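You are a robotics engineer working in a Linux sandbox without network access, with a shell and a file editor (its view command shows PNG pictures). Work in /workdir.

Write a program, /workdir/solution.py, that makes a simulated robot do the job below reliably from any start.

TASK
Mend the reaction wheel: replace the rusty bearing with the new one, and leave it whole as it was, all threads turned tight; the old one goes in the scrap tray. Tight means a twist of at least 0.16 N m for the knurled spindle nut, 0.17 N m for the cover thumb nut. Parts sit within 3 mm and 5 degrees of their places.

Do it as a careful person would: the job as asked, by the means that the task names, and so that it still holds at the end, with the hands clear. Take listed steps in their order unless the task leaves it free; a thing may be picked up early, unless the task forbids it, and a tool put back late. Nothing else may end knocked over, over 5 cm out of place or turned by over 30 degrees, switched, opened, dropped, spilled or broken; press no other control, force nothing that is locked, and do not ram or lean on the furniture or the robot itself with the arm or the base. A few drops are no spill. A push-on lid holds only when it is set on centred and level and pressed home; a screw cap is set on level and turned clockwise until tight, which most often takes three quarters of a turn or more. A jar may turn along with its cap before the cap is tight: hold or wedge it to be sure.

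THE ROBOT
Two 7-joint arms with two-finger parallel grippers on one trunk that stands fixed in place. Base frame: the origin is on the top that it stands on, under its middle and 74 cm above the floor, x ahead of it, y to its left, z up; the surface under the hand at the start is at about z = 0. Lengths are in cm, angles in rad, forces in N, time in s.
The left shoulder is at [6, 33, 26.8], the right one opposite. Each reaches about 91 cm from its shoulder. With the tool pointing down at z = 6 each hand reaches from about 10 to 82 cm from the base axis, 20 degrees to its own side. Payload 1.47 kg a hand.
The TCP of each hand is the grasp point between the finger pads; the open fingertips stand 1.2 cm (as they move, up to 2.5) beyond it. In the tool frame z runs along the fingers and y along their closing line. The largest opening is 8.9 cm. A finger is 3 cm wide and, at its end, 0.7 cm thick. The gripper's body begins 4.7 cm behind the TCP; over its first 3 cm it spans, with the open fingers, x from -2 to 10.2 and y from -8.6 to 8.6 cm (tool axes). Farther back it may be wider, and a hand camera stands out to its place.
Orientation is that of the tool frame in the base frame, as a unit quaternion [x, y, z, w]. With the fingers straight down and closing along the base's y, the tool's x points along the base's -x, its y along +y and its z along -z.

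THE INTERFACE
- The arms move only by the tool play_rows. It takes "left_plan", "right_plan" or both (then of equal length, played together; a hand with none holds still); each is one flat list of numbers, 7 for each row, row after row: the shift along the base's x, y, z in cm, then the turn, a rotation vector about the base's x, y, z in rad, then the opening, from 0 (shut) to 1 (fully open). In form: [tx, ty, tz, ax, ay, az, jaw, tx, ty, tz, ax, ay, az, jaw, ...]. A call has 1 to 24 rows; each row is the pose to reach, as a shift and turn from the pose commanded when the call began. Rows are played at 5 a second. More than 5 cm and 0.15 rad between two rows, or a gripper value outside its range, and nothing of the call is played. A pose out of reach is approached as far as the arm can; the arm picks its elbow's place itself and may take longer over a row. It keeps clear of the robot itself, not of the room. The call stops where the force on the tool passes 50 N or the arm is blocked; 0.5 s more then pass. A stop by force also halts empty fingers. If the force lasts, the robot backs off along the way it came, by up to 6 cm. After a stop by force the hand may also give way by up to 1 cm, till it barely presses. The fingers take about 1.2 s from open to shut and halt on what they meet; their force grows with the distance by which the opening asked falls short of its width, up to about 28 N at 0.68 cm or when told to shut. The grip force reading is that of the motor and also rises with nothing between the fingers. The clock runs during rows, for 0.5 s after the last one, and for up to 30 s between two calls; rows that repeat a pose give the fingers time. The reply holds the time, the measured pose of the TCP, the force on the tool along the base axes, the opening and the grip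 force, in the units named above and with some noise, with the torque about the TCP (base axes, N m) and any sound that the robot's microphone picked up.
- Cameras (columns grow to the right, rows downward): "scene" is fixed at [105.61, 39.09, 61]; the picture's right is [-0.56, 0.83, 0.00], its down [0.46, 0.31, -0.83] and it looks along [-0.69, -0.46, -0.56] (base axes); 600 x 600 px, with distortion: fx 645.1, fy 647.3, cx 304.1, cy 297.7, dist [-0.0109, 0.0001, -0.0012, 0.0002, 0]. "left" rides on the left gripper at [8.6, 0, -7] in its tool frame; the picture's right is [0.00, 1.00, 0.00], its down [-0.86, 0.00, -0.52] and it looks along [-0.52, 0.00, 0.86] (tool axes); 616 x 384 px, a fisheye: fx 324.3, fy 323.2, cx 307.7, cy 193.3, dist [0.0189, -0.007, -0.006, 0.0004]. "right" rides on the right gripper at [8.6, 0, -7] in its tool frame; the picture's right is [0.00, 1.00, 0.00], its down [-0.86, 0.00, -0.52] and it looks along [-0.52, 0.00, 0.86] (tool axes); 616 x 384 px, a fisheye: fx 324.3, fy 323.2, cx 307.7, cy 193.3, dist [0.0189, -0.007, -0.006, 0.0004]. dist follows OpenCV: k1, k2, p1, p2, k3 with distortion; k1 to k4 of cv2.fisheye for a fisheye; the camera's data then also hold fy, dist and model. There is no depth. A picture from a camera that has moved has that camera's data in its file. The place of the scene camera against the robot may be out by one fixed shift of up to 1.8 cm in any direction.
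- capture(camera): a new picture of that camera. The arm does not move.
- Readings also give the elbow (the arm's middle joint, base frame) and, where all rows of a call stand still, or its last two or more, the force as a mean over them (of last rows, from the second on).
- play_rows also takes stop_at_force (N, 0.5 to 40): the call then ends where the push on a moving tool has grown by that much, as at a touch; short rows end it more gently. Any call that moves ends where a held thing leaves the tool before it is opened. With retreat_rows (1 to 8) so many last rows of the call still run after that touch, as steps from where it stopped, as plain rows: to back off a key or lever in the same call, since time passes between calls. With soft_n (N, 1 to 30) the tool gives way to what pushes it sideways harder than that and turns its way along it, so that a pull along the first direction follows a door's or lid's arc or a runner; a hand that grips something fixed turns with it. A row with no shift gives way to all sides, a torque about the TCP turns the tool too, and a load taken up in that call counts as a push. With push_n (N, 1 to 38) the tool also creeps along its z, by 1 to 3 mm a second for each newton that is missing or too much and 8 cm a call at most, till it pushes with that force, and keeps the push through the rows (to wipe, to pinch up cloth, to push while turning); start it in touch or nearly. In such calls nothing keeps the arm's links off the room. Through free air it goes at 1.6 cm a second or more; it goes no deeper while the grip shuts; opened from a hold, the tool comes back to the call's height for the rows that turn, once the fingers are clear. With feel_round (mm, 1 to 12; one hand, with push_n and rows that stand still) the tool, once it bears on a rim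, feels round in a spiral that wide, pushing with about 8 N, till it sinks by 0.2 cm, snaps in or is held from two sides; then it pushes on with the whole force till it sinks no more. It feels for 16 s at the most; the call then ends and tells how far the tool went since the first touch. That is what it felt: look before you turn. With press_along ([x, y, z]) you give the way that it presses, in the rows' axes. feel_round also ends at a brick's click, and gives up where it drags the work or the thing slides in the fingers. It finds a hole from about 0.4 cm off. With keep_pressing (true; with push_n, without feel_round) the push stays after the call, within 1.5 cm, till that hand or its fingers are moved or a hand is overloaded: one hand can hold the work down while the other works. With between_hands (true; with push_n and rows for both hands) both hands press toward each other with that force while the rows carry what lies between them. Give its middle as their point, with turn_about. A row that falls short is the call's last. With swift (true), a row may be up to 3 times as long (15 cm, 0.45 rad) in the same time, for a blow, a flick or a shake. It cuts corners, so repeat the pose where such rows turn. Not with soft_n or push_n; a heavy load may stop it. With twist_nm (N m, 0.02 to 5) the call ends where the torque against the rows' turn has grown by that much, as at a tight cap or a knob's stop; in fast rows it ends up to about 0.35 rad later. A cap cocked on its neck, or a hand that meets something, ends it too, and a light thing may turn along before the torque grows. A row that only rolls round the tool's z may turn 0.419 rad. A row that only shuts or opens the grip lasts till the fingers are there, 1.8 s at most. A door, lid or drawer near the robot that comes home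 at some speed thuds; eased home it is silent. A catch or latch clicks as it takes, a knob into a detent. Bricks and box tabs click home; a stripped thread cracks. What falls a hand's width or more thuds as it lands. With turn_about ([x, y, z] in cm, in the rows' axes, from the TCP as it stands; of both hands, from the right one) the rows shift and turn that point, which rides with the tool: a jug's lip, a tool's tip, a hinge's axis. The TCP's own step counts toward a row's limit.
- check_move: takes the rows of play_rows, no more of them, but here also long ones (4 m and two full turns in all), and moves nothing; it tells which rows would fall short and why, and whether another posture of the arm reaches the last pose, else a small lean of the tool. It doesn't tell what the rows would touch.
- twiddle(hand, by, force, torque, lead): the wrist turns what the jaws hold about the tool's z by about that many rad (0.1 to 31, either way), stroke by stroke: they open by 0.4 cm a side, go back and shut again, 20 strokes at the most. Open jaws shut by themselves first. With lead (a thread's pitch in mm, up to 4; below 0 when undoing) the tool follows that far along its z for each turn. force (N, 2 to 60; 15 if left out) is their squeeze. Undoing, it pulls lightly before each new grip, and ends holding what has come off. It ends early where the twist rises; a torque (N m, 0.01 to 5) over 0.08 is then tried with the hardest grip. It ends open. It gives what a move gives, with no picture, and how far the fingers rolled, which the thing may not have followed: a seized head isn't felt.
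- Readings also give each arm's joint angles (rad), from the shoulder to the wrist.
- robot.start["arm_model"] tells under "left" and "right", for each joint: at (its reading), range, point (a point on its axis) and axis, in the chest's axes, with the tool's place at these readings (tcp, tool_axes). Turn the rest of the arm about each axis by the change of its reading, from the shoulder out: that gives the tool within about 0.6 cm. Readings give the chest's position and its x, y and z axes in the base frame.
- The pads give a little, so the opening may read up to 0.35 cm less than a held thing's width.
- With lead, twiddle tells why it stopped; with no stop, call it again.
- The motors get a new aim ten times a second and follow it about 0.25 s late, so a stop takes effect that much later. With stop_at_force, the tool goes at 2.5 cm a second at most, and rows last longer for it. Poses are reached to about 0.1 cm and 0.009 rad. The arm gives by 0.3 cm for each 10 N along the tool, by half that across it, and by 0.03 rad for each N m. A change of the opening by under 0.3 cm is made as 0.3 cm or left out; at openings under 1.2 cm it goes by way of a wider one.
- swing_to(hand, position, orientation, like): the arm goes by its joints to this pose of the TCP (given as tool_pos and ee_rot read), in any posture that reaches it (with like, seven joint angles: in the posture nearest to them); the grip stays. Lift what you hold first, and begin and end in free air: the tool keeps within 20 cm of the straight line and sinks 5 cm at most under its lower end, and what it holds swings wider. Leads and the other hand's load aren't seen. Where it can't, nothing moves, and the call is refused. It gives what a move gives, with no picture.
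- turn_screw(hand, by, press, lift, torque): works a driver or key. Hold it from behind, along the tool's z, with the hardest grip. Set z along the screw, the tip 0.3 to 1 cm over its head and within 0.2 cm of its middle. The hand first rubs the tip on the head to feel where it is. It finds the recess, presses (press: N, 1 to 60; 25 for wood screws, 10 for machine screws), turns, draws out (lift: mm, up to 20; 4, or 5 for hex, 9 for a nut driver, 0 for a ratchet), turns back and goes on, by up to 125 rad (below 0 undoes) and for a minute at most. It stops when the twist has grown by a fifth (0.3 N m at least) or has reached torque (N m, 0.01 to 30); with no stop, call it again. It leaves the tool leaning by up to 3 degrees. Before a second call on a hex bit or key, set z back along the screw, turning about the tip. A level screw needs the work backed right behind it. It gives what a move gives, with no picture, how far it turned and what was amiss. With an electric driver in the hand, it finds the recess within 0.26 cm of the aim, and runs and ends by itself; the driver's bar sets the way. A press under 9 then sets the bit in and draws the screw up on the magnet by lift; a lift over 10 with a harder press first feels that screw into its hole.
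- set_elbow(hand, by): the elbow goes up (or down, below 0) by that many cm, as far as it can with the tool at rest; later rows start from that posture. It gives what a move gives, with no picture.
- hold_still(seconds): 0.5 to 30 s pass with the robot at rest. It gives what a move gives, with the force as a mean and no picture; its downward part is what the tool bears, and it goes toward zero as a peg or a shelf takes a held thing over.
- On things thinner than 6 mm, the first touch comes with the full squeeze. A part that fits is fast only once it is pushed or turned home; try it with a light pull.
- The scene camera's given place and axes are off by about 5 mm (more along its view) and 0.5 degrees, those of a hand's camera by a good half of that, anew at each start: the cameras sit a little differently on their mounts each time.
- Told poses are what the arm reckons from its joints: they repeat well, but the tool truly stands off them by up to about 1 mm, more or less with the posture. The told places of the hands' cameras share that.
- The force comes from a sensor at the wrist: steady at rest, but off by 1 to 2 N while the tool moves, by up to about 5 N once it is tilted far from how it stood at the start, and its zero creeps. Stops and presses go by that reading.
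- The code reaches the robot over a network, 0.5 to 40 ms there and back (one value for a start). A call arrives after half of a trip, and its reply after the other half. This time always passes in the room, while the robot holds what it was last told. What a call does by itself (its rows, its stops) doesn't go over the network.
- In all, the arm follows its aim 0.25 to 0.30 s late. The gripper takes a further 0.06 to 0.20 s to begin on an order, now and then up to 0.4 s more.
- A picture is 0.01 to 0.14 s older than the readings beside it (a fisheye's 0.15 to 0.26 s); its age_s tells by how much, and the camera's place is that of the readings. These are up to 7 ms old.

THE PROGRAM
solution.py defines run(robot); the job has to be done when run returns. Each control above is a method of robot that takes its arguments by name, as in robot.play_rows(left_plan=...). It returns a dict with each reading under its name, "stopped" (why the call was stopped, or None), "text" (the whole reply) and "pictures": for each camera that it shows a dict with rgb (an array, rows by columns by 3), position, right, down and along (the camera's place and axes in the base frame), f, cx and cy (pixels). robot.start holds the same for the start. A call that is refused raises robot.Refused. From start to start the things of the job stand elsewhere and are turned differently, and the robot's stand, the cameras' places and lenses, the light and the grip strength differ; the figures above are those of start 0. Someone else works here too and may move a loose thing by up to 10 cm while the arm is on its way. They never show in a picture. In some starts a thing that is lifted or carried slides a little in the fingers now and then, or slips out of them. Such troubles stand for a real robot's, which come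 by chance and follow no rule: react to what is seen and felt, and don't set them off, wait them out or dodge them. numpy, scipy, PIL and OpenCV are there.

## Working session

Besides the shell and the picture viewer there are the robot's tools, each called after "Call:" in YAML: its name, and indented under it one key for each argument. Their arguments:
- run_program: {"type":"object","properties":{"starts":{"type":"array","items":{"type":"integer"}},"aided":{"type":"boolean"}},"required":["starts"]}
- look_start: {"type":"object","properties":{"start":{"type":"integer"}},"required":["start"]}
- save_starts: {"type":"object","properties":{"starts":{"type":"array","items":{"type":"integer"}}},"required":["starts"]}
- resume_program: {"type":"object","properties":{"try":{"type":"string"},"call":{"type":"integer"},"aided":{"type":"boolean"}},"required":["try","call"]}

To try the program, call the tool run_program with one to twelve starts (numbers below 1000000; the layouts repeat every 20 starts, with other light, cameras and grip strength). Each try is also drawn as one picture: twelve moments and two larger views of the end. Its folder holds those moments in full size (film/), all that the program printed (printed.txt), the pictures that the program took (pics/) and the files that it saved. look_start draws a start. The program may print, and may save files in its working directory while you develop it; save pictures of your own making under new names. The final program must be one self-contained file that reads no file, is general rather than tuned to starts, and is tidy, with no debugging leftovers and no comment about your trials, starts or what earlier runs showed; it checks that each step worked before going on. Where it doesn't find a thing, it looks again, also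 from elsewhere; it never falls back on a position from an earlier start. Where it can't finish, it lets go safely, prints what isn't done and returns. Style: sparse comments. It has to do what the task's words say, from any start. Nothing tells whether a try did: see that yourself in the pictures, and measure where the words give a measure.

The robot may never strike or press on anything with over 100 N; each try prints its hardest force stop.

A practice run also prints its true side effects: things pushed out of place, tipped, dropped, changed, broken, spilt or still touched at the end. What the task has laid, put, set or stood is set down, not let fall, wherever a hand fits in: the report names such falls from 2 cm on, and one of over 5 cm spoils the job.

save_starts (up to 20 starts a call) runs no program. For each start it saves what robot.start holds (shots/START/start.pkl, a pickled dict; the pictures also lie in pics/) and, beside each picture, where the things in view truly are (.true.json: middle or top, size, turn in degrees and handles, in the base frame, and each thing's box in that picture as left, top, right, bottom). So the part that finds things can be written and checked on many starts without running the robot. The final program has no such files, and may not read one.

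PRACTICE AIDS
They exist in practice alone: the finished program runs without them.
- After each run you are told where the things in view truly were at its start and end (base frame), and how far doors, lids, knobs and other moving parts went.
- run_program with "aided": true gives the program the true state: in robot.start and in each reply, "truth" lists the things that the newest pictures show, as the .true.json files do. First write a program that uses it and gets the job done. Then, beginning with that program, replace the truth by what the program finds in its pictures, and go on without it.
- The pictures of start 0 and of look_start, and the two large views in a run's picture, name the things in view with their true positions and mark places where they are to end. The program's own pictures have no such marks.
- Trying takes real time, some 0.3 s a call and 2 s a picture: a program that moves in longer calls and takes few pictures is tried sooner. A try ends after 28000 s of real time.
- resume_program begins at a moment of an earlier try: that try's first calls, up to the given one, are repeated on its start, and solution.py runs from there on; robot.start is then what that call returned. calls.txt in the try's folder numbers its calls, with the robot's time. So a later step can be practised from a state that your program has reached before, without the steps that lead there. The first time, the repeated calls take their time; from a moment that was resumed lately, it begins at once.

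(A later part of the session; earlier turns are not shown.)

```bash
cd /workdir; cat src/g_job.py
```

```text
HOVER = 7.0
ROLL_LIMIT = 2.3
PATIENCE = 12
TIGHT_TWISTS = (0.25, 0.25, 0.25, 0.22, 0.22, 0.19)


class Job:
    def __init__(self, robot):
        self.robot = robot
        self.arms = [Arm(robot, "left"), Arm(robot, "right")]
        self.arm = self.main = self.arms[0]
        self.thumb_nuts = [ThumbNut(), ThumbNut()]
        self.cover, self.spindle_nut, self.flywheel = Cover(), SpindleNut(), Flywheel()
        self.old, self.new = OldBearing(), NewBearing()
        self.stack = [*self.thumb_nuts, self.cover, self.spindle_nut, self.flywheel, self.old]
        self.room = Room([*self.stack, self.new])
        self.table = self.table_room = None
        self.taken_spots, self.failed_grips, self.lost = [], [], set()
        self.something_fell = False

    # Moving about

    def look(self):
        shot = self.arm.look()
        shot.screen = self.room.leaflet
        return shot

    def travel(self, goal, without=()):
        self.arm.tend_elbow(goal)
        rows = self.room.route(self.arm, goal, without)
        if rows is None:
            raise OutOfReach(f"no clear way for the {self.arm.name} arm to {goal.place.round()}")
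        self.arm.play(rows + [goal])

    def use(self, arm):
        """Makes this the working arm and takes the other one out of its way."""
        if arm is not self.arm:
            self.travel(self.parked(self.arm))
            self.arm = arm

    @staticmethod
    def parked(arm):
        return arm.polar(30, 0.7 * arm.side, 38)

    def straighten(self):
        """Lets the hand hang straight, with the wrist bent the usual way."""
        arm = self.arm
        if abs(arm.pose.lean) > 0.25:
            with contextlib.suppress(OutOfReach):
                self.travel(Pose(arm.pose.place, arm.pose.heading))
        if arm.bend < 0:
            arm.reset_posture()

    def reachable(self, pose):
        """Asks the robot whether the arm can come down to the pose."""
        arm = self.arm
        high = arm.polar(np.clip(gap(pose.place, arm.shoulder), 28, 50), arm.azimuth(pose.place), 30)
        rows = arm.pose.raised(3).toward(high, 12, 0.6, arm.shoulder) if gap(arm.pose.place, pose.place) > 25 else []
        before = rows[-1] if rows else arm.pose
        return arm.can_follow(rows + before.toward(pose.raised(HOVER), 12, 0.6, arm.shoulder) + [pose])

    def best_pose(self, options, width, without=(), least=0.3):
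        """The pose of the cheapest (cost, arm, pose) option that has room and is in reach. Changes to its arm."""
        ranked = []
        for arm, group in itertools.groupby(options, key=lambda option: option[1]):
            group = [(cost + arm.strain(pose), pose) for cost, _, pose in group
                     if abs(arm.roll_for(pose)) < ROLL_LIMIT and arm.in_range(pose) and arm.in_range(pose.raised(HOVER))]
            if group:
                rooms = np.min([self.room.clearances(arm, [pose.raised(z) for _, pose in group], width, without)
                                for z in (0, 3, HOVER)], axis=0)
                ranked += [(cost - min(room, 2.5), arm, pose) for (cost, pose), room in zip(group, rooms) if room > least]
        failed = {arm: [] for arm in self.arms}
        for _, arm, pose in sorted(ranked, key=lambda option: option[0]):
            nearby = [other for other in failed[arm] if gap(other.place, pose.place) < 4]
            if len(failed[arm]) < 30 and len(nearby) < 8 and not any(map(pose.resembles, nearby)):
                self.use(arm)
                if self.reachable(pose):
                    return pose
                failed[arm].append(pose)
        raise OutOfReach("no way to get the hand there")

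    def views_over(self, point, z, rolls, reach=52):
        """Pictures from above a point with the hand rolled several ways, or from as near to that as there is room."""
        arm, shots = self.arm, []
        above = arm.polar(np.clip(gap(point, arm.shoulder), 22, reach), arm.azimuth(point), z)
        shifts = [0 * UP] + [size * ray(angle) for size in (4, 9) for angle in np.arange(6) * PI / 3]
        changes = sorted(itertools.product(shifts, (0, 0.35, -0.35, 0.7, -0.7)), key=lambda c: 0.12 * norm(c[0]) + abs(c[1]))
        for roll in sorted(rolls, reverse=arm.roll > 0):
            poses = [Pose(above.place + shift, above.heading + roll + more) for shift, more in changes if abs(roll + more) < 2.4]
            rooms = self.room.clearances(arm, poses, arm.opening)
            for pose in [p for p, room in zip(poses, rooms) if room > 1.0 and arm.in_range(p)][:3]:
                try:
                    self.travel(pose)
                except OutOfReach:
                    continue
                except Bumped:
                    return shots
                shots.append(self.look())
                break
        return shots

    # Getting to know the bench

    def sweep(self, radius, azimuth):
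        """Both hands look round from high up."""
        shots = []
        play_together(self.robot, {a: a.pose.toward(a.pose.at_height(36)) for a in self.arms})
        senses = {a: math.copysign(1, a.roll) for a in self.arms}
        for i, roll in enumerate((2.3, 0.77, -0.77, -2.3)):
            goals = {a: a.polar(radius, azimuth * a.side, 36, roll * senses[a]) for a in self.arms}
            play_together(self.robot, {a: a.pose.toward(goal, 4, 0.4 if i else 0.13, a.shoulder) + [goal]
                                       for a, goal in goals.items()})
            shots += [a.look() for a in self.arms]
        return shots

    def survey(self):
        room, shots = self.room, []
        for radius, azimuth in ((28, -0.3), (46, -0.2), (32, 0.9)):
            shots += self.sweep(radius, azimuth)
            found = spot_wheel(shots)
            if found:
                break
        else:
            raise Trouble("the wheel was not found")
        self.place_wheel(*found)
        backs = [room.wheel_yaw + s * PI / 2 + d for s in EITHER for d in np.arange(-0.56, 0.57, 0.08)]
        room.leaflet = Leaflet.spot(shots, room.wheel, backs)
        self.note_loose_things(shots)

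        self.arm = self.main = max(self.arms, key=self.merit)
        idle = next(a for a in self.arms if a is not self.main)
        idle.play(idle.pose.toward(self.parked(idle), pivot=idle.shoulder))
        high = self.views_over(room.wheel, 34, (-2.2, -0.75, 0.75, 2.2), 48)
        for shot in shots + high:
            shot.screen = None
        room.leaflet = (Leaflet.spot(shots + high, room.wheel, backs)
                        or Leaflet.spot(shots + high, room.wheel, np.arange(0, 2 * PI, 0.08)))
        self.calibrate(high)
        self.note_loose_things(shots + high)
        self.map_table(shots + high)
        if room.tray is None:
            self.find_tray()
        if self.new.place is None:
            self.search(self.new)

    def place_wheel(self, centre, yaw):
        self.room.wheel, self.room.wheel_yaw = at(centre, 0), yaw
        for part in self.room.parts:
            part.seat = at(centre, part.seat_z)
        for nut, side in zip(self.thumb_nuts, EITHER):
            nut.seat = nut.seat + side * STUD_SPAN * ray(yaw)
        for part in self.stack:
            part.place, part.axes, part.seated = part.seat, about_z(yaw), True

    def note_loose_things(self, shots):
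        room = self.room
        for shot in shots:
            shot.screen = room.leaflet
        room.tray, room.tray_yaw = spot_tray(shots, room.wheel, 55) or (None, 0.0)
        rings = [at(xy, 0) for xy, score in spot_blue_rings(shots, room.wheel, 55) if score > 0.3]
        self.new.place = next((p for p in rings if room.wheel_blocks()[0].distance(p) > 1.0), None)

    def map_table(self, shots):
        """For each point of the table, how far bare top reaches round it."""
        self.table = Patch(self.room.wheel, 50, 0.5)
        room = ndimage.distance_transform_edt(np.pad(bare_table(shots, self.table, self.room.wheel), 1))[1:-1, 1:-1]
        room *= self.table.step
        regions, _ = ndimage.label(room > 2.5)
        beside_wheel = np.unique(regions[(self.table.away(self.room.wheel) < 17) & (regions > 0)])
        self.table_room = room * np.isin(regions, beside_wheel)

    def free_rolls(self, arm, place, width, swivel=0.0):
        """The widest run of headings at which the hand has room at this place on the wheel."""
        headings = arm.azimuth(place) - swivel + np.linspace(-2.5, 2.5, 51)
        poses = [Pose(place + z * UP, heading) for z in (0, 4) for heading in headings]
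        if not (arm.in_range(poses[0]) and arm.in_range(poses[0].raised(HOVER))):
            return headings[25], headings[25]
        strict, lax = (self.room.clearances(arm, poses, width, without).reshape(2, -1).min(0)
                       for without in (["wheel"], ["wheel", STAND_BAR]))
        run = headings[25:26]
        for margin in (0.7, 0.0, -0.6, -1.2):
            runs, count = ndimage.label((lax > 0.7) & (strict > margin))
            run = headings[runs == np.bincount(runs)[1:].argmax() + 1] if count else run
            if np.ptp(run) > 1.0:
                break
        return run[0], run[-1]

    def merit(self, arm):
        """How well an arm is placed for the job."""
        sites = [nut.seat + nut.grip * UP for nut in (*self.thumb_nuts, self.spindle_nut)]
        strokes = [np.ptp(self.free_rolls(arm, site, 4.0)) for site in sites]
        radii = [gap(site, arm.shoulder) for site in sites]
        errands = [arm.in_range(Pose(at(p, 3), 0)) for p in (self.room.tray, self.new.place) if p is not None]
        return (3 * min(min(strokes), 2.5) + 0.3 * sum(strokes) + 0.7 * sum(errands)
                - 0.15 * max(0, 27 - min(radii)) - 0.1 * max(0, max(radii) - 50))

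    def calibrate(self, high):
        """Fits the wheel's pose and the camera's mount together, from all sides and two distances."""
        room, arm = self.room, self.arm
        fit = Fit(high, WHEEL, room.wheel, about_z(room.wheel_yaw), [1, 1, 0.5, 0, 0, 0.1], (8, 6, 4, 3, 2)) if high else None
        if fit and fit.support > 0.25:
            self.place_wheel(fit.place, fit.yaw)
        shots = list(high)
        for heights in ((12.5, 16, 12.5, 16), (15, 13, 19, 13), (20, 14, 14, 20)):
            for roll, z in zip(sorted((-2.2, -0.75, 0.75, 2.2), reverse=arm.roll > 0), heights):
                shots += self.views_over(room.wheel, z, [roll], 66)
            if len(shots) < len(high) + 3:
                continue
            fit = Fit(shots, WHEEL, room.wheel, about_z(room.wheel_yaw),
                      [1, 1, 0.01, 0, 0, 0.1] + [0.3] * 3 + [0.005] * 3, (12, 9, 6, 4, 3, 2, 1.5))
            if fit.support > 0.35:
                arm.mount[:], arm.calibrated = fit.mount, True
                self.place_wheel(fit.place, fit.yaw)
                return
        raise Trouble("the wheel could not be measured")

    # Finding loose things

    def on_bench(self, point):
        return gap(point, self.room.wheel) < 36 or self.table_room[self.table.away(point) < 5].any()

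    def open_to(self, part):
        """A test of whether the middle of the part can be at a point."""
        unsure = [p for p in self.room.parts if p is part or p in self.lost or part.large and not p.seated]
        solids = self.room.obstacles([*unsure, STAND_BAR])
        return lambda point: gap(point, part.seat) < 0.5 or self.on_bench(point) and all(
            solid.distance(point) > (-0.7 if part.large else 0.2) for solid in solids)

    def sight(self, part, shots, near, span, bases=(0.0,)):
        """Looks for the part standing upright at one of some heights, and notes where it is."""
        lift = 0.05 if self.arm.calibrated and len(bases) == 1 else 0.3
        fit = find_standing(shots, part, near, span, bases, self.open_to(part), lift)
        if fit:
            part.place, part.axes, part.seated = fit.place, fit.axes, part.on_axis(fit, self.room.wheel_yaw)
            self.lost.discard(part)
        return fit

    def sight_fallen(self, part, shots, near, span):
        """Looks for the part lying anyhow, and notes where it is."""
        fit = find_fallen(shots, part, near, span, self.open_to(part)) if len(shots) > 1 else None
        if fit:
            part.rest_at(fit)
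            if part.reversible and part.axes[:, 2] @ (UP + 0.3 * ray(self.arm.azimuth(part.place))) < 0:
                part.place, part.axes = part.flipped(part.place, part.axes)
            part.seated = False
            self.lost.discard(part)
        return fit

    def sight_on_axis(self, part, shots):
        fit = self.sight(part, shots, part.seat, 0.4, np.arange(part.seat_z, part.entry_z, 0.3))
        return fit and part.seated

    def search(self, part):
        """Looks for a part from ever more places, and has a closer look at whatever seems to be it."""
        room = self.room
        near = room.wheel if part.place is None else part.place
        self.open_hand(Arm.OPEN)
        stations = [(self.arm, *station) for station in ((near, 18, 16), (near, 28, 28), (room.wheel, 30, 45))]
        stations += [(arm, arm.polar(42, arm.side * azimuth, 0).place, 30, 38)
                     for arm in sorted(self.arms, key=lambda a: a is not self.arm) for azimuth in (-0.6, 0.1, 0.9)]
        for arm, point, z, span in [station for station in stations if self.on_bench(station[1])]:
            self.forget(part)
            self.use(arm)
            shots = self.views_over(point, z, (-1.9, 0, 1.9), 64 if z < 20 else 54)
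            if not shots:
                continue
            if room.tray is not None:
                room.tray, room.tray_yaw = spot_tray(shots, room.tray, 11) or (room.tray, room.tray_yaw)
            if gap(point, part.seat) < span and self.sight_on_axis(part, shots):
                return
            for hunt in self.sight_fallen, self.sight:
                if hunt(part, shots, point, span) and self.look_closely(part):
                    return
        self.forget(part)
        part.place = near
        raise Hopeless(f"the {part.name} was not found")

    def forget(self, part):
        self.lost.add(part)
        part.place, part.axes, part.seated = None, np.eye(3), False

    def look_closely(self, part):
        centre = part.centre
        shots = self.views_over(centre, centre[2] + (12 if part.large else 9), (-1.7, 0, 1.7), 66)
        if shots and (gap(centre, part.seat) < 1 and self.sight_on_axis(part, shots)
                      or self.sight_fallen(part, shots, centre, 2 + 0.3 * part.radius) or self.sight(part, shots, centre, 3)):
            return True
        self.forget(part)
        return False

    def find_tray(self):
        room = self.room
        near = room.wheel if room.tray is None else room.tray
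        for point, z, span in ((near, 26, 25), (room.wheel, 33, 55), (self.arm.polar(30, 0, 0).place, 33, 50)):
            shots = self.views_over(point, z, (-1.9, 0, 1.9))
            found = shots and spot_tray(shots, point, span)
            if found:
                room.tray, room.tray_yaw = found
< truncated lines 299-577 >
...             if self.sight(part, shots, room.tray, 6, [TRAY_FLOOR]) and room.in_tray(part.place):
                    return
        self.lost.add(part)
        raise Trouble(f"the {part.name} is not in the tray")

    # Turning a large part over

    def meeting_ways(self, part):
        """For each hand, poses from hanging straight to where both stand level and tip to tip across a part."""
        def cost(spot):
            x, y, z, swing = spot
            return z + 0.2 * abs(x - 40) + 0.2 * abs(y) + 5 * abs(swing) + max(18 - gap(spot, self.room.wheel), 0)

        spots = itertools.product((34, 40, 46), (0, -7, 7, -14, 14), (20, 26, 32, 38), (0, 0.3, -0.3))
        for *point, swing in sorted(spots, key=cost):
            ways = {}
            for arm in self.arms:
                end = Pose(point, swing - arm.side * PI / 2, PI / 2).shifted(ahead=part.height / 2 - part.grip)
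                ways[arm] = [Pose(end.shifted(ahead=-16).place, end.heading, lean) for lean in np.linspace(0, PI / 2, 4)]
                ways[arm] += [end.shifted(ahead=-3), end]
            if all(all(map(arm.in_range, way)) and self.room.clearances(arm, way, 6.0).min() > 4 for arm, way in ways.items()):
                return ways
        raise OutOfReach(f"no room to turn the {part.name} over")

    def pass_over(self, part):
        """The hand that holds a part by its underside gives it to the other, which takes it by its top."""
        giver, taker = sorted(self.arms, key=lambda arm: arm is not self.arm)
        ways = self.meeting_ways(part)
        for pose in ways[giver]:
            self.travel(pose)
        self.arm = taker
        self.open_hand(part.width + 2.4)
        for pose in ways[taker][:-1]:
            self.travel(pose)
        if taker.play(taker.pose.toward(ways[taker][-1], 0.4), stop_at_force=6):
            taker.go(taker.pose.shifted(ahead=-0.2))
        taker.play([taker.pose] * 2, [0, 0])
        self.check_grip(part, part.width)
        giver.load, taker.load = None, Load(part)
        giver.set_opening(giver.width + 0.5)
        self.draw_apart()

    def draw_apart(self):
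        """Both hands back off from their meeting and hang straight again; an empty one is parked."""
        for arm in sorted(self.arms, key=lambda arm: bool(arm.load)):
            self.arm = arm
            if arm.pose.lean > 1.2:
                arm.play([arm.pose.shifted(ahead=-by) for by in (0.7, 2, 5, 8, 11, 14, 14)])
            self.straighten()
            if not arm.load:
                with contextlib.suppress(OutOfReach):
                    self.travel(self.parked(arm))

    # Threads

    def over_thread(self, nut, z):
        """Goes over a nut's thread. Returns the headings between which the hand can roll there."""
        arm, site, width = self.arm, at(nut.seat, z), nut.width + 1.0
        low, high = self.free_rolls(arm, site, width)
        options = [(abs(h - (low + high) / 2), arm, Pose(site, h)) for h in np.linspace(low, high, 9)]
        middle = self.best_pose(options, width, ["wheel", STAND_BAR])
        self.travel(middle.raised(4.0), [nut])
        arm.tend_elbow(middle)
        low, high = self.free_rolls(arm, site, width, arm.roll - arm.roll_for(middle))
        ends = []
        for end, spare in ((low, -0.25), (high, 0.25)):
            tries = np.linspace(end, middle.heading, 9)[:-1]
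            ends.append(next((h for h in tries if arm.can_follow([middle] + middle.toward(middle.rolled_to(h + spare), swing=0.3))),
                             middle.heading))
        if ends[1] - ends[0] < 0.6:
            raise Trouble(f"no room to turn the {nut.name}")
        return ends

    def stroke(self, nut, heading, step=0.4):
        """Rows that roll the hand to a heading and follow the thread's pitch."""
        pose = self.arm.pose
        end = Pose(pose.place + nut.pitch * (heading - pose.heading) / (2 * PI) * UP, heading)
        return pose.toward(end, swing=step)

    def roll_back(self, nut, heading):
        """Opens the fingers and rolls back on the thread's axis. Returns the force reading of the free hand."""
        arm = self.arm
        pose = Pose(at(nut.seat, nut.place[2] + nut.grip), arm.pose.heading)
        rows = [pose, pose] + pose.toward(pose.rolled_to(heading), swing=0.4)
        arm.play(rows + rows[-1:] * 2, [arm.opening] + [nut.width + 0.9] * (len(rows) + 1))
        return arm.force

    def held_down(self, rows, free_force):
        """Plays the rows with shut fingers, then pulls a little: is the nut still on its thread?"""
        pulled = rows[-1].raised(0.3)
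        self.arm.play(rows + [pulled] * 4, [0] * (len(rows) + 4))
        return self.arm.force[2] - free_force[2] < -1.7

    def unscrew(self, nut):
        arm = self.arm
        self.open_hand(nut.width + 1.2)
        low, high = self.over_thread(nut, nut.place[2] + nut.grip)
        arm.play([arm.pose] + arm.pose.toward(arm.pose.rolled_to(low), swing=0.4))
        self.come_down(Pose(nut.place + nut.grip * UP, low), nut, nut.width)
        free_force = arm.pause()
        for _ in range(math.ceil(80 / (high - low))):
            rows = [arm.pose] + self.stroke(nut, high)
            held = self.held_down(rows, free_force)
            self.check_grip(nut, nut.width)
            nut.place = at(nut.seat, min(rows[-1].place[2] - nut.grip, nut.start_z))
            if not held and not arm.feel_to(arm.pose.place[2] + 0.8, 5, 0.2):
                nut.place = at(nut.seat, arm.place[2] - nut.grip)
                arm.load = Load(nut).note(arm, nut.place, nut.axes)
                return self.lift(nut)
            free_force = self.roll_back(nut, low)
        raise Trouble(f"the {nut.name} does not come off")

    def feel_for_hole(self, force):
        arm = self.arm
        arm.play([arm.pose] * 2, push_n=force, feel_round=4)

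    def underside(self):
        return (self.arm.place + self.arm.axes @ self.arm.load.offset)[2]

    def start_thread(self, nut):
        """Sets the held nut on its thread and turns it until it has caught. Returns the stroke's headings."""
        arm, load = self.arm, self.arm.load
        low, high = self.over_thread(nut, nut.entry_z + load.offset[2] - 1.0)
        arm.play(arm.pose.toward(arm.pose.rolled_to(high), swing=0.13) + [arm.pose.rolled_to(high)] * 2)
        self.confirm_load()
        for attempt in range(2):
            arm.settle(load.pose_for(at(nut.seat, nut.entry_z + 0.4), high))
            arm.feel_to(nut.start_z + load.offset[2] - 0.4, 3, 0.13)
            if attempt or self.underside() > nut.start_z + 0.3:
                self.feel_for_hole(6)
            if self.underside() < nut.start_z + 0.3:
                pose = Pose(arm.pose.place, arm.pose.heading)
                arm.play([pose] + pose.toward(pose.rolled_to(low), swing=0.3), push_n=4, twist_nm=0.12)
                depth = self.underside()
                arm.go(arm.pose.raised(0.15))
                if arm.feel_to(arm.pose.place[2] + 0.8, 5, 0.12) and self.underside() < depth + 0.35:
                    nut.place, nut.seated, arm.load = at(nut.seat, min(depth, nut.start_z)), True, None
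                    return low, high
            arm.go(arm.pose.at_height(nut.entry_z + load.offset[2] + 0.6), 0.7)
            arm.play(arm.pose.toward(Pose(arm.pose.place, high), swing=0.13))
        self.put_aside(nut)
        raise Trouble(f"the {nut.name} does not catch its thread")

    def screw_on(self, nut):
        arm = self.arm
        if arm.load:
            low, high = self.start_thread(nut)
        else:
            self.open_hand(nut.width + 1.2)
            low, high = self.over_thread(nut, nut.place[2] + nut.grip)
            self.come_down(Pose(at(nut.seat, nut.place[2] + nut.grip), arm.pose.heading), nut, nut.width)
        down = nut.place[2] < nut.seat_z + 0.05
        for _ in range(math.ceil(80 / (high - low))):
            if down and self.tighten(nut, low, high):
                nut.place = nut.seat
                return self.let_go(1.2)
            self.roll_back(nut, high)
            arm.play([arm.pose] * 2, [0, 0])
            self.check_grip(nut, nut.width)
            down = arm.play(self.stroke(nut, low), twist_nm=0.1)
            nut.place = at(nut.seat, max(nut.place[2] - nut.pitch * (high - arm.pose.heading) / (2 * PI), nut.seat_z))
        raise Trouble(f"the {nut.name} does not get tight")

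    def tighten(self, nut, low, high):
        """Turns with the hardest grip until the nut stands still under more twist than is asked for."""
        for i, twist in enumerate(TIGHT_TWISTS):
            start = min((low + high) / 2 + 0.35, high) - 0.17 * (i % 3)
            self.roll_back(nut, start)
            if self.arm.twist(min(0.7, start - low), twist, nut.pitch):
                return True
        return False

    # Putting the wheel together

    def confirm_load(self):
        """Before an insertion: a part that sits badly in the fingers is laid down to be taken afresh."""
        load = self.arm.load
        load.part.unseen = 0 if self.check_load() else load.part.unseen + 1
        if load.part.unseen == 1 or load.askew:
            self.put_aside(load.part)
            raise Trouble(f"the {load.part.name} shifted in the fingers")

    def slide_on(self, part):
        arm, load = self.arm, self.arm.load
        azimuth, above = arm.azimuth(part.seat), at(part.seat, part.entry_z + 2.0)
        headings = azimuth + np.arange(-2.1, 2.2, 0.3)
        if part.keyed:
            headings = headings_along(ray(load.heading_for(self.room.wheel_yaw)), azimuth)
        pose = self.best_pose([(0, arm, load.pose_for(part.seat, h)) for h in headings], part.width + 1.2, ["wheel"])
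        self.travel(load.pose_for(above, pose.heading))
        self.confirm_load()
        heading = pose.heading + part.keyed * wrap(load.heading_for(self.room.wheel_yaw) - pose.heading, PI)
        for attempt in range(2):
            arm.go(load.pose_for(at(part.seat, part.entry_z + 1.2), heading))
            arm.settle(load.pose_for(at(part.seat, part.entry_z + 0.4), heading))
            for _ in range(4):
                arm.feel_to(arm.pose.place[2] - self.underside() + part.seat_z - 0.5, 4, 0.2)
                if self.underside() < part.seat_z + 0.3:
                    part.place, part.axes, part.seated = part.seat, about_z(self.room.wheel_yaw), True
                    return self.let_go(1.2)
                self.feel_for_hole(7)
            part.place = at(part.seat, self.underside())
            self.lift(part)
            self.confirm_load()
        self.put_aside(part)
        raise Trouble(f"the {part.name} does not go down")

    def check_seat(self, part):
        """Measures the part's height on its axis."""
        for again in (False, True):
            shots = self.views_over(part.seat, part.seat_z + part.grip + HOVER + 2, (-1.2, 1.2), 66) if again else [self.look()]
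            fits = [Fit(shots, part.shape, part.seat + z * UP, part.axes, [0.06, 0.06, 0.2, 0, 0, 0], (3, 2, 1.5))
                    for z in np.arange(0, part.entry_z - part.seat_z + 0.3, 0.3) if shots]
            fit = with_ears(shots, part, max((f for f in fits if f.support > 0.35), default=None,
                                             key=lambda f: f.support - 0.03 * f.place[2]))
            if fit and abs(fit.place[2] - part.seat_z) < 0.25 and part.on_axis(fit, self.room.wheel_yaw):
                return
        if fit:
            part.place, part.axes = at(part.seat, fit.place[2]), fit.axes
            self.put_aside(part)
        else:
            self.lost.add(part)
        raise Trouble(f"the {part.name} does not sit right")

    def put_on(self, part):
        if part in self.lost and not self.arm.load:
            self.search(part)
        if not part.seated:
            self.hold_well(part, self.main)
        self.use(self.main)
        if part.pitch:
            self.screw_on(part)
        elif self.arm.load:
            self.slide_on(part)
        self.check_seat(part)

    # The whole job

    def back_off(self):
        """After trouble: gets the hand into free air, leaving a part that is stuck where it is."""
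        if any(arm.pose.lean > 1.2 for arm in self.arms):
            self.draw_apart()
        arm = self.arm
        with contextlib.suppress(OutOfReach):
            arm.play([arm.pose])
        if not arm.load and arm.opening == 0:
            self.open_hand(min(arm.width + 1.0, Arm.OPEN))
        for unwind in (0, 0.6, 0.6):
            with contextlib.suppress(OutOfReach):
                if unwind:
                    arm.go(arm.pose.rolled_to(arm.pose.heading - math.copysign(unwind, arm.roll)))
                if arm.pose.place[2] < 12.5 and arm.feel_to(13, 14, 0.4) and arm.load:
                    self.lost.add(arm.load.part)
                    arm.load.part.place, arm.load = at(arm.place, 0), None
                    self.open_hand(min(arm.width + 1.0, Arm.OPEN))
                    arm.feel_to(13, 14, 0.4)
                return self.straighten()

    def persist(self, step, part):
        """Does a step, and after trouble takes it up again from wherever the part then is."""
        patience = PATIENCE
        while patience > 0:
            try:
                if patience < PATIENCE:
                    self.back_off()
                return step(part)
            except (Trouble, self.robot.Refused) as trouble:
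                print(trouble)
                patience -= 4 if isinstance(trouble, Hopeless) else 1
                if isinstance(trouble, Slipped):
                    self.lost.add(part)
                    self.something_fell = True
        raise Trouble(f"giving up on the {part.name}")

    def steps(self):
        off = [(f"take off the {p.name}", self.put_aside, p) for p in self.stack[:-1]]
        on = [(f"fit the {p.name}", self.put_on, p) for p in [self.new, *self.stack[-2::-1]]]
        again = [("check that the first thumb nut is still tight", self.put_on, self.thumb_nuts[1])]
        return off + [("lay the rusty bearing in the tray", self.scrap, self.old)] + on + again

    def withdraw(self):
        """Sets down what is held and takes the hand clear."""
        arm = self.arm
        for action in (self.back_off, lambda: arm.load and self.put_aside(arm.load.part),
                       lambda: arm.load and (arm.feel_to(2.4, 5, 0.4), self.let_go(1.2)),
                       lambda: self.travel(self.parked(arm))):
            try:
                action()
            except (Trouble, self.robot.Refused) as trouble:
                print(trouble)


def run(robot):
    job = Job(robot)
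    steps = job.steps()
    try:
        job.survey()
        while steps:
            job.persist(*steps[0][1:])
            steps.pop(0)
    except Exception as trouble:
        print(f"Stopped: {trouble}. Not done: {'; '.join(name for name, _, _ in steps)}.")
    job.withdraw()
    if not steps:
        print("The wheel is mended and the rusty bearing lies in the tray.")
```

```bash
cd /workdir; sed -n 296,580p src/g_job.py
```

```text
            found = shots and spot_tray(shots, point, span)
            if found:
                room.tray, room.tray_yaw = found
                return
        raise Trouble("the scrap tray was not found")

    # Picking up and laying down

    def open_hand(self, opening):
        if abs(self.arm.opening - opening) > 0.05:
            self.arm.set_opening(opening)

    def grip_pose(self, part, arms, grips, width, opening):
        options = [(cost + 12 * (arm is not self.main) + 5 * sum(map(pose.resembles, self.failed_grips)), arm, pose)
                   for arm in arms for cost, pose in grips(part, arm.azimuth(part.centre)) if pose.lowest_tip(width) > 0]
        return self.best_pose(options, opening, [part, "wheel"] if part.seated else [part], 0.05)

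    def plan_grip(self, part, arms):
        """The pose at which to take a part, its width between the fingers, and their opening on the way down."""
        for grips, width, play in kinds_of_grip(part):
            with contextlib.suppress(OutOfReach):
                return self.grip_pose(part, arms, grips, width, width + play), width, width + play
        if len(arms) > 1 and not (part.large or part.seated):
            self.drag_clear(part)
        raise OutOfReach(f"the {part.name} lay so that the hand could not take it")

    def drag_clear(self, part):
        """Pinches a small part anyhow and slides it a little way, to where there is more room or better reach."""
        width = math.hypot(part.width, part.height)
        pose = self.grip_pose(part, self.arms, rough_grips, part.width, width + 0.6)
        arm = self.arm

        def merit(shift):
            rooms = self.room.clearances(arm, [pose.moved(k * shift) for k in (0.2, 0.5, 1)], width, [part])
            return np.minimum(rooms, 3).sum() + 10 * min(*rooms, 0) - max(abs(gap(pose.place + shift, arm.shoulder) - 43), 15)

        shift = max((5 * ray(angle) for angle in np.arange(24) * PI / 12), key=merit)
        self.travel(pose.raised(HOVER))
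        self.open_hand(width + 0.6)
        self.come_down(pose, part, width)
        self.lost.add(part)
        arm.play([arm.pose] * 2, [0, 0])
        arm.play(arm.pose.toward(arm.pose.moved(shift), 0.5), stop_at_force=10)
        part.place = part.place + shift
        self.let_go(1.0)

    def pick_up(self, part, arms):
        for _ in range(4):
            pose, width, opening = self.plan_grip(part, arms)
            self.travel(pose.raised(HOVER))
            if not part.standing:
                break
            self.open_hand(max(opening, 7.0))
            believed, ears = at(part.place, 0), bearing_of(part.axes[:, 0])
            shots = [self.look()]
            if not (self.sight(part, shots, believed, 1.5) or self.sight(part, shots, believed, 13)):
                self.search(part)
                continue
            part.place = at(part.place, 0)
            swing = wrap(bearing_of(part.axes[:, 0]) - ears, PI) * part.keyed
            if gap(part.place, believed) < 1.2 and abs(swing) < 0.15:
                pose = Pose(part.place + about_z(swing) @ (pose.place - believed), pose.heading + swing, pose.lean)
                break
        else:
            raise Trouble(f"the {part.name} does not stay where it is seen")
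        self.open_hand(opening)
        self.come_down(pose, part, width)
        self.close_on(part, width)
        self.lift(part)

    def come_down(self, pose, part, width):
        """Brings the open fingers down round a part. Where they stop a little short, they centre it and go on."""
        arm, z = self.arm, pose.place[2]
        arm.settle(pose.raised(2.8 if part.tilt < 0.1 else 3.8), 0.06)
        if not arm.feel_to(z, 7, 0.45):
            return
        if arm.pose.place[2] < z + 0.6 and not part.seated:
            arm.play([arm.pose] * 2, [0, width + 0.3])
            arm.feel_to(z, 5)
            return
        arm.feel_to(arm.pose.place[2] + 3, 20, 0.5)
        if not part.seated:
            self.lost.add(part)
            self.failed_grips.append(pose)
        raise Trouble(f"the fingers met something at the {part.name}")

    def check_grip(self, part, width):
        if abs(self.arm.width - width) > 0.35:
            self.open_hand(max(self.arm.width, width) + 0.6)
            self.lost.add(part)
            raise Trouble(f"the fingers missed the {part.name}")

    def close_on(self, part, width):
        arm, free_force = self.arm, self.arm.force
        arm.play([arm.pose] * 2, [0, 0])
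        self.check_grip(part, width)
        arm.load = Load(part, width).note(arm, part.place, part.axes)
        if part.seated and norm((arm.force - free_force)[:2]) > 3:
            self.give_way()

    def lift(self, part):
        """Draws the held part straight up, off its pin if it sits on one."""
        arm = self.arm
        on_wheel = self.room.over_plate(part.centre)
        top = arm.pose.place[2] + on_wheel * max(part.entry_z + 0.6 - part.centre[2] + part.height / 2, 0.0)
        for _ in range(5):
            if arm.pose.place[2] > top - 0.05 or not arm.feel_to(top, 14, 0.4):
                break
            self.give_way()
        else:
            raise Trouble(f"the {part.name} sticks")
        part.seated = False
        arm.go(arm.pose.raised(1.2 if on_wheel else 3.4), 1.7)

    def give_way(self):
        """Moves sideways with whatever pushes on the held part."""
        arm = self.arm
        shift = np.clip(0.015 * at(arm.pause(), 0), -0.15, 0.15)
        arm.go(arm.pose.moved(shift))

    def check_load(self):
        """Measures how the held part has slid or turned in the fingers. Returns whether it was seen."""
        arm, load, part = self.arm, self.arm.load, self.arm.load.part
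        shots = [self.look()]
        place, axes = arm.place + arm.axes @ load.offset, arm.axes @ load.axes
        if part.pitch and self.something_fell:
            on_head = fit_held(shots, part, part.body, *part.flipped(place, axes))
            if shows_underside(shots, part, on_head):
                load.note(arm, on_head.place, on_head.axes)
                return True
        fit = with_ears(shots, part, fit_held(shots, part, part.shape, place, axes), 0.4)
        if fit is None or fit.support < 0.35:
            return False
        offset = (fit.place - arm.place) @ arm.axes
        if norm(fit.axes[:, 2] - axes[:, 2]) > 0.035:
            load.note(arm, fit.place, fit.axes)
        else:
            twist = wrap(fit.yaw - bearing_of(axes[:, 0]))
            load.offset = np.where(np.abs(offset - load.offset) > (0.2, np.inf, 0.2), offset, load.offset)
            load.axes = load.axes @ about_z(twist)
        return True

    def free_spots(self, part, arms):
        """Places on bare table for a part: roomy, near the wheel, and with nothing to be carried over on the way."""
        room, points = self.room, self.table.points(0.0)
        space = np.min([o.distance(points) for o in room.obstacles([part])]
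                       + [self.table.away(spot) - 4 for spot in [room.tray, *self.taken_spots]], axis=0)
        space = np.minimum(space, self.table_room) - part.radius
        score = np.minimum(space, 5.5) - 0.15 * self.table.away(room.wheel) - 50 * (space < 1.5)
        for arm in arms:
            radius = self.table.away(arm.shoulder)
            score -= 30 * np.maximum(0.3 - (points[..., 0] - arm.shoulder[0]) / (radius + 1), 0)
            score -= 0.5 * np.maximum(np.abs(radius - 43) - 15, 0) + 50 * (np.abs(radius - 44) > 24)
        for tall in ROBOT_BLOCKS + [room.leaflet] * bool(room.leaflet):
            score -= 0.4 * np.maximum(13 - tall.distance(points + 10 * UP), 0)
        ways = points - room.wheel
        for other in [p for p in room.parts if p is not part and p.place is not None and not p.seated]:
            share = np.clip(ways @ (other.place - room.wheel) / ((ways ** 2).sum(-1) + 1), 0, 1)
            passing = np.linalg.norm(room.wheel + ways * share[..., None] - at(other.place, 0), axis=-1)
            score -= 3 * (passing < part.radius + other.radius + 1)
        return [at(xy, 0) for xy, _ in self.table.peaks(score, 5, 8, -20)]

    def put_aside(self, part, arms=None):
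        """Lays a part on a free bit of table that the given arms can reach."""
        self.hold(part)
        arm, load = self.arm, self.arm.load
        lean, z = load.resting()
        options = []
        for rank, spot in enumerate(self.free_spots(part, arms or {arm, self.main})):
            options += [(0.7 * rank, arm, load.pose_for(at(spot, z), arm.azimuth(spot) + roll, lean))
                        for roll in np.arange(-1.8, 1.9, 0.3)]
        pose = self.best_pose(options, load.width + 2.2)
        spot = pose.place + pose.axes @ load.offset
        self.travel(pose.raised(3.6))
        if abs(load.lean) < 0.75 and arm.calibrated:
            self.check_load()
            lean, z = load.resting()
        self.lay_down(load.pose_for(at(spot, z), pose.heading, lean), at(spot, z), 1.6)
        self.check_laid(part)

    def check_laid(self, part):
        self.straighten()
        if part.tilt < 0.3 and self.sight(part, [self.look()], part.place, 2.0):
            part.place = at(part.place, 0)
        elif not self.look_closely(part):
            self.search(part)

    def lay_down(self, pose, spot, spread):
        arm, part = self.arm, self.arm.load.part
        arm.go(pose.at_height(arm.pose.place[2]))
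        early = arm.feel_to(pose.place[2] + 0.7, 5, 0.45)
        if early and arm.pose.place[2] > pose.place[2] + 1.1:
            arm.go(pose.raised(5.0), 2)
            self.taken_spots.append(spot)
            raise Trouble(f"something lies where the {part.name} was to go")
        if not arm.feel_to(pose.place[2] - 1.2, 3.5, 0.17):
            arm.go(pose.raised(5.0), 2)
            self.taken_spots.append(spot)
            raise Trouble(f"nothing bears the {part.name} there")
        part.place, part.axes = spot, pose.axes @ arm.load.axes
        self.let_go(spread)

    def let_go(self, spread):
        arm = self.arm
        arm.load = None
        arm.set_opening(min(arm.width + spread, Arm.OPEN))
        arm.play([arm.pose.raised(z) for z in (0.6, 2, 4, HOVER - 1, HOVER, HOVER, HOVER)])

    def hold(self, part, arms=None):
        """Gets the part into a hand, from wherever it is."""
        if not self.arm.load:
            if part in self.lost:
                self.search(part)
            if part.seated and part.pitch:
                self.use(self.main)
                self.unscrew(part)
            else:
                self.pick_up(part, arms or self.arms)
        if part.large and abs(self.arm.load.lean) > 2:
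            self.pass_over(part)

    def hold_well(self, part, arm):
        """Gets the part squarely into this hand, laying it down and taking it afresh as often as that needs."""
        for _ in range(7):
            try:
                self.hold(part, [arm])
            except OutOfReach:
                self.hold(part)
            if self.arm is arm and not arm.load.askew:
                return
            self.put_aside(part, {self.arm, arm})
        raise Trouble(f"the {part.name} cannot be taken upright")

    def scrap(self, part):
        """Lays the part in the tray, with whichever hand reaches that."""
        room = self.room
        if not self.arm.load:
            self.tray_pose(self.arms, Load(part))
        try:
            self.hold_well(part, self.arm)
        except OutOfReach:
            if self.arm.load or part in self.lost or not room.in_tray(part.centre):
                raise
            return
        arm, load = self.arm, self.arm.load
        for _ in range(4):
            try:
                pose = self.tray_pose([arm], load)
            except OutOfReach:
                self.put_aside(part, self.arms)
                raise
            self.travel(pose.raised(HOVER + 3 * arm.in_range(pose.raised(HOVER + 3))))
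            believed, believed_yaw = room.tray, room.tray_yaw
            found = spot_tray([self.look()], believed, 14)
            if not found:
                self.find_tray()
                continue
            room.tray, room.tray_yaw = found
            if gap(room.tray, believed) < 1.5 and abs(wrap(room.tray_yaw - believed_yaw, PI)) < 0.2:
                break
        else:
            raise Trouble("the tray does not stay where it is seen")
        pose = self.tray_pose([arm], load)
        self.travel(pose.raised(4.0))
        self.lay_down(pose, at(pose.place + pose.axes @ load.offset, TRAY_FLOOR), 0.9)
        self.check_tray(part, [self.look()])

    def tray_pose(self, arms, load):
        options, leans = [], (0, 0.2, 0.35, 0.5, -0.2, -0.35)
        for arm, x, y, roll, lean in itertools.product(arms, (0, -2.5, 2.5), (0, -1, 1), np.arange(-2.1, 2.2, 0.3), leans):
            spot = self.room.tray + about_z(self.room.tray_yaw) @ (x, y, TRAY_FLOOR + load.part.radius * abs(math.sin(lean)))
            cost = 0.3 * abs(x) + abs(y) + 8 * abs(lean) + 12 * (arm is not self.main)
            options.append((cost, arm, load.pose_for(spot, arm.azimuth(spot) + roll, load.lean + lean)))
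        return self.best_pose(options, load.part.width + 0.9, least=0.15)

    def check_tray(self, part, shots):
        room = self.room
        for again in (False, True):
            shots = self.views_over(room.tray, 17, (-1.2, 1.2), 64) if again else shots
            if shots:
                room.tray, room.tray_yaw = spot_tray(shots, room.tray, 14) or (room.tray, room.tray_yaw)
                if self.sight(part, shots, room.tray, 6, [TRAY_FLOOR]) and room.in_tray(part.place):
                    return
        self.lost.add(part)
        raise Trouble(f"the {part.name} is not in the tray")
```

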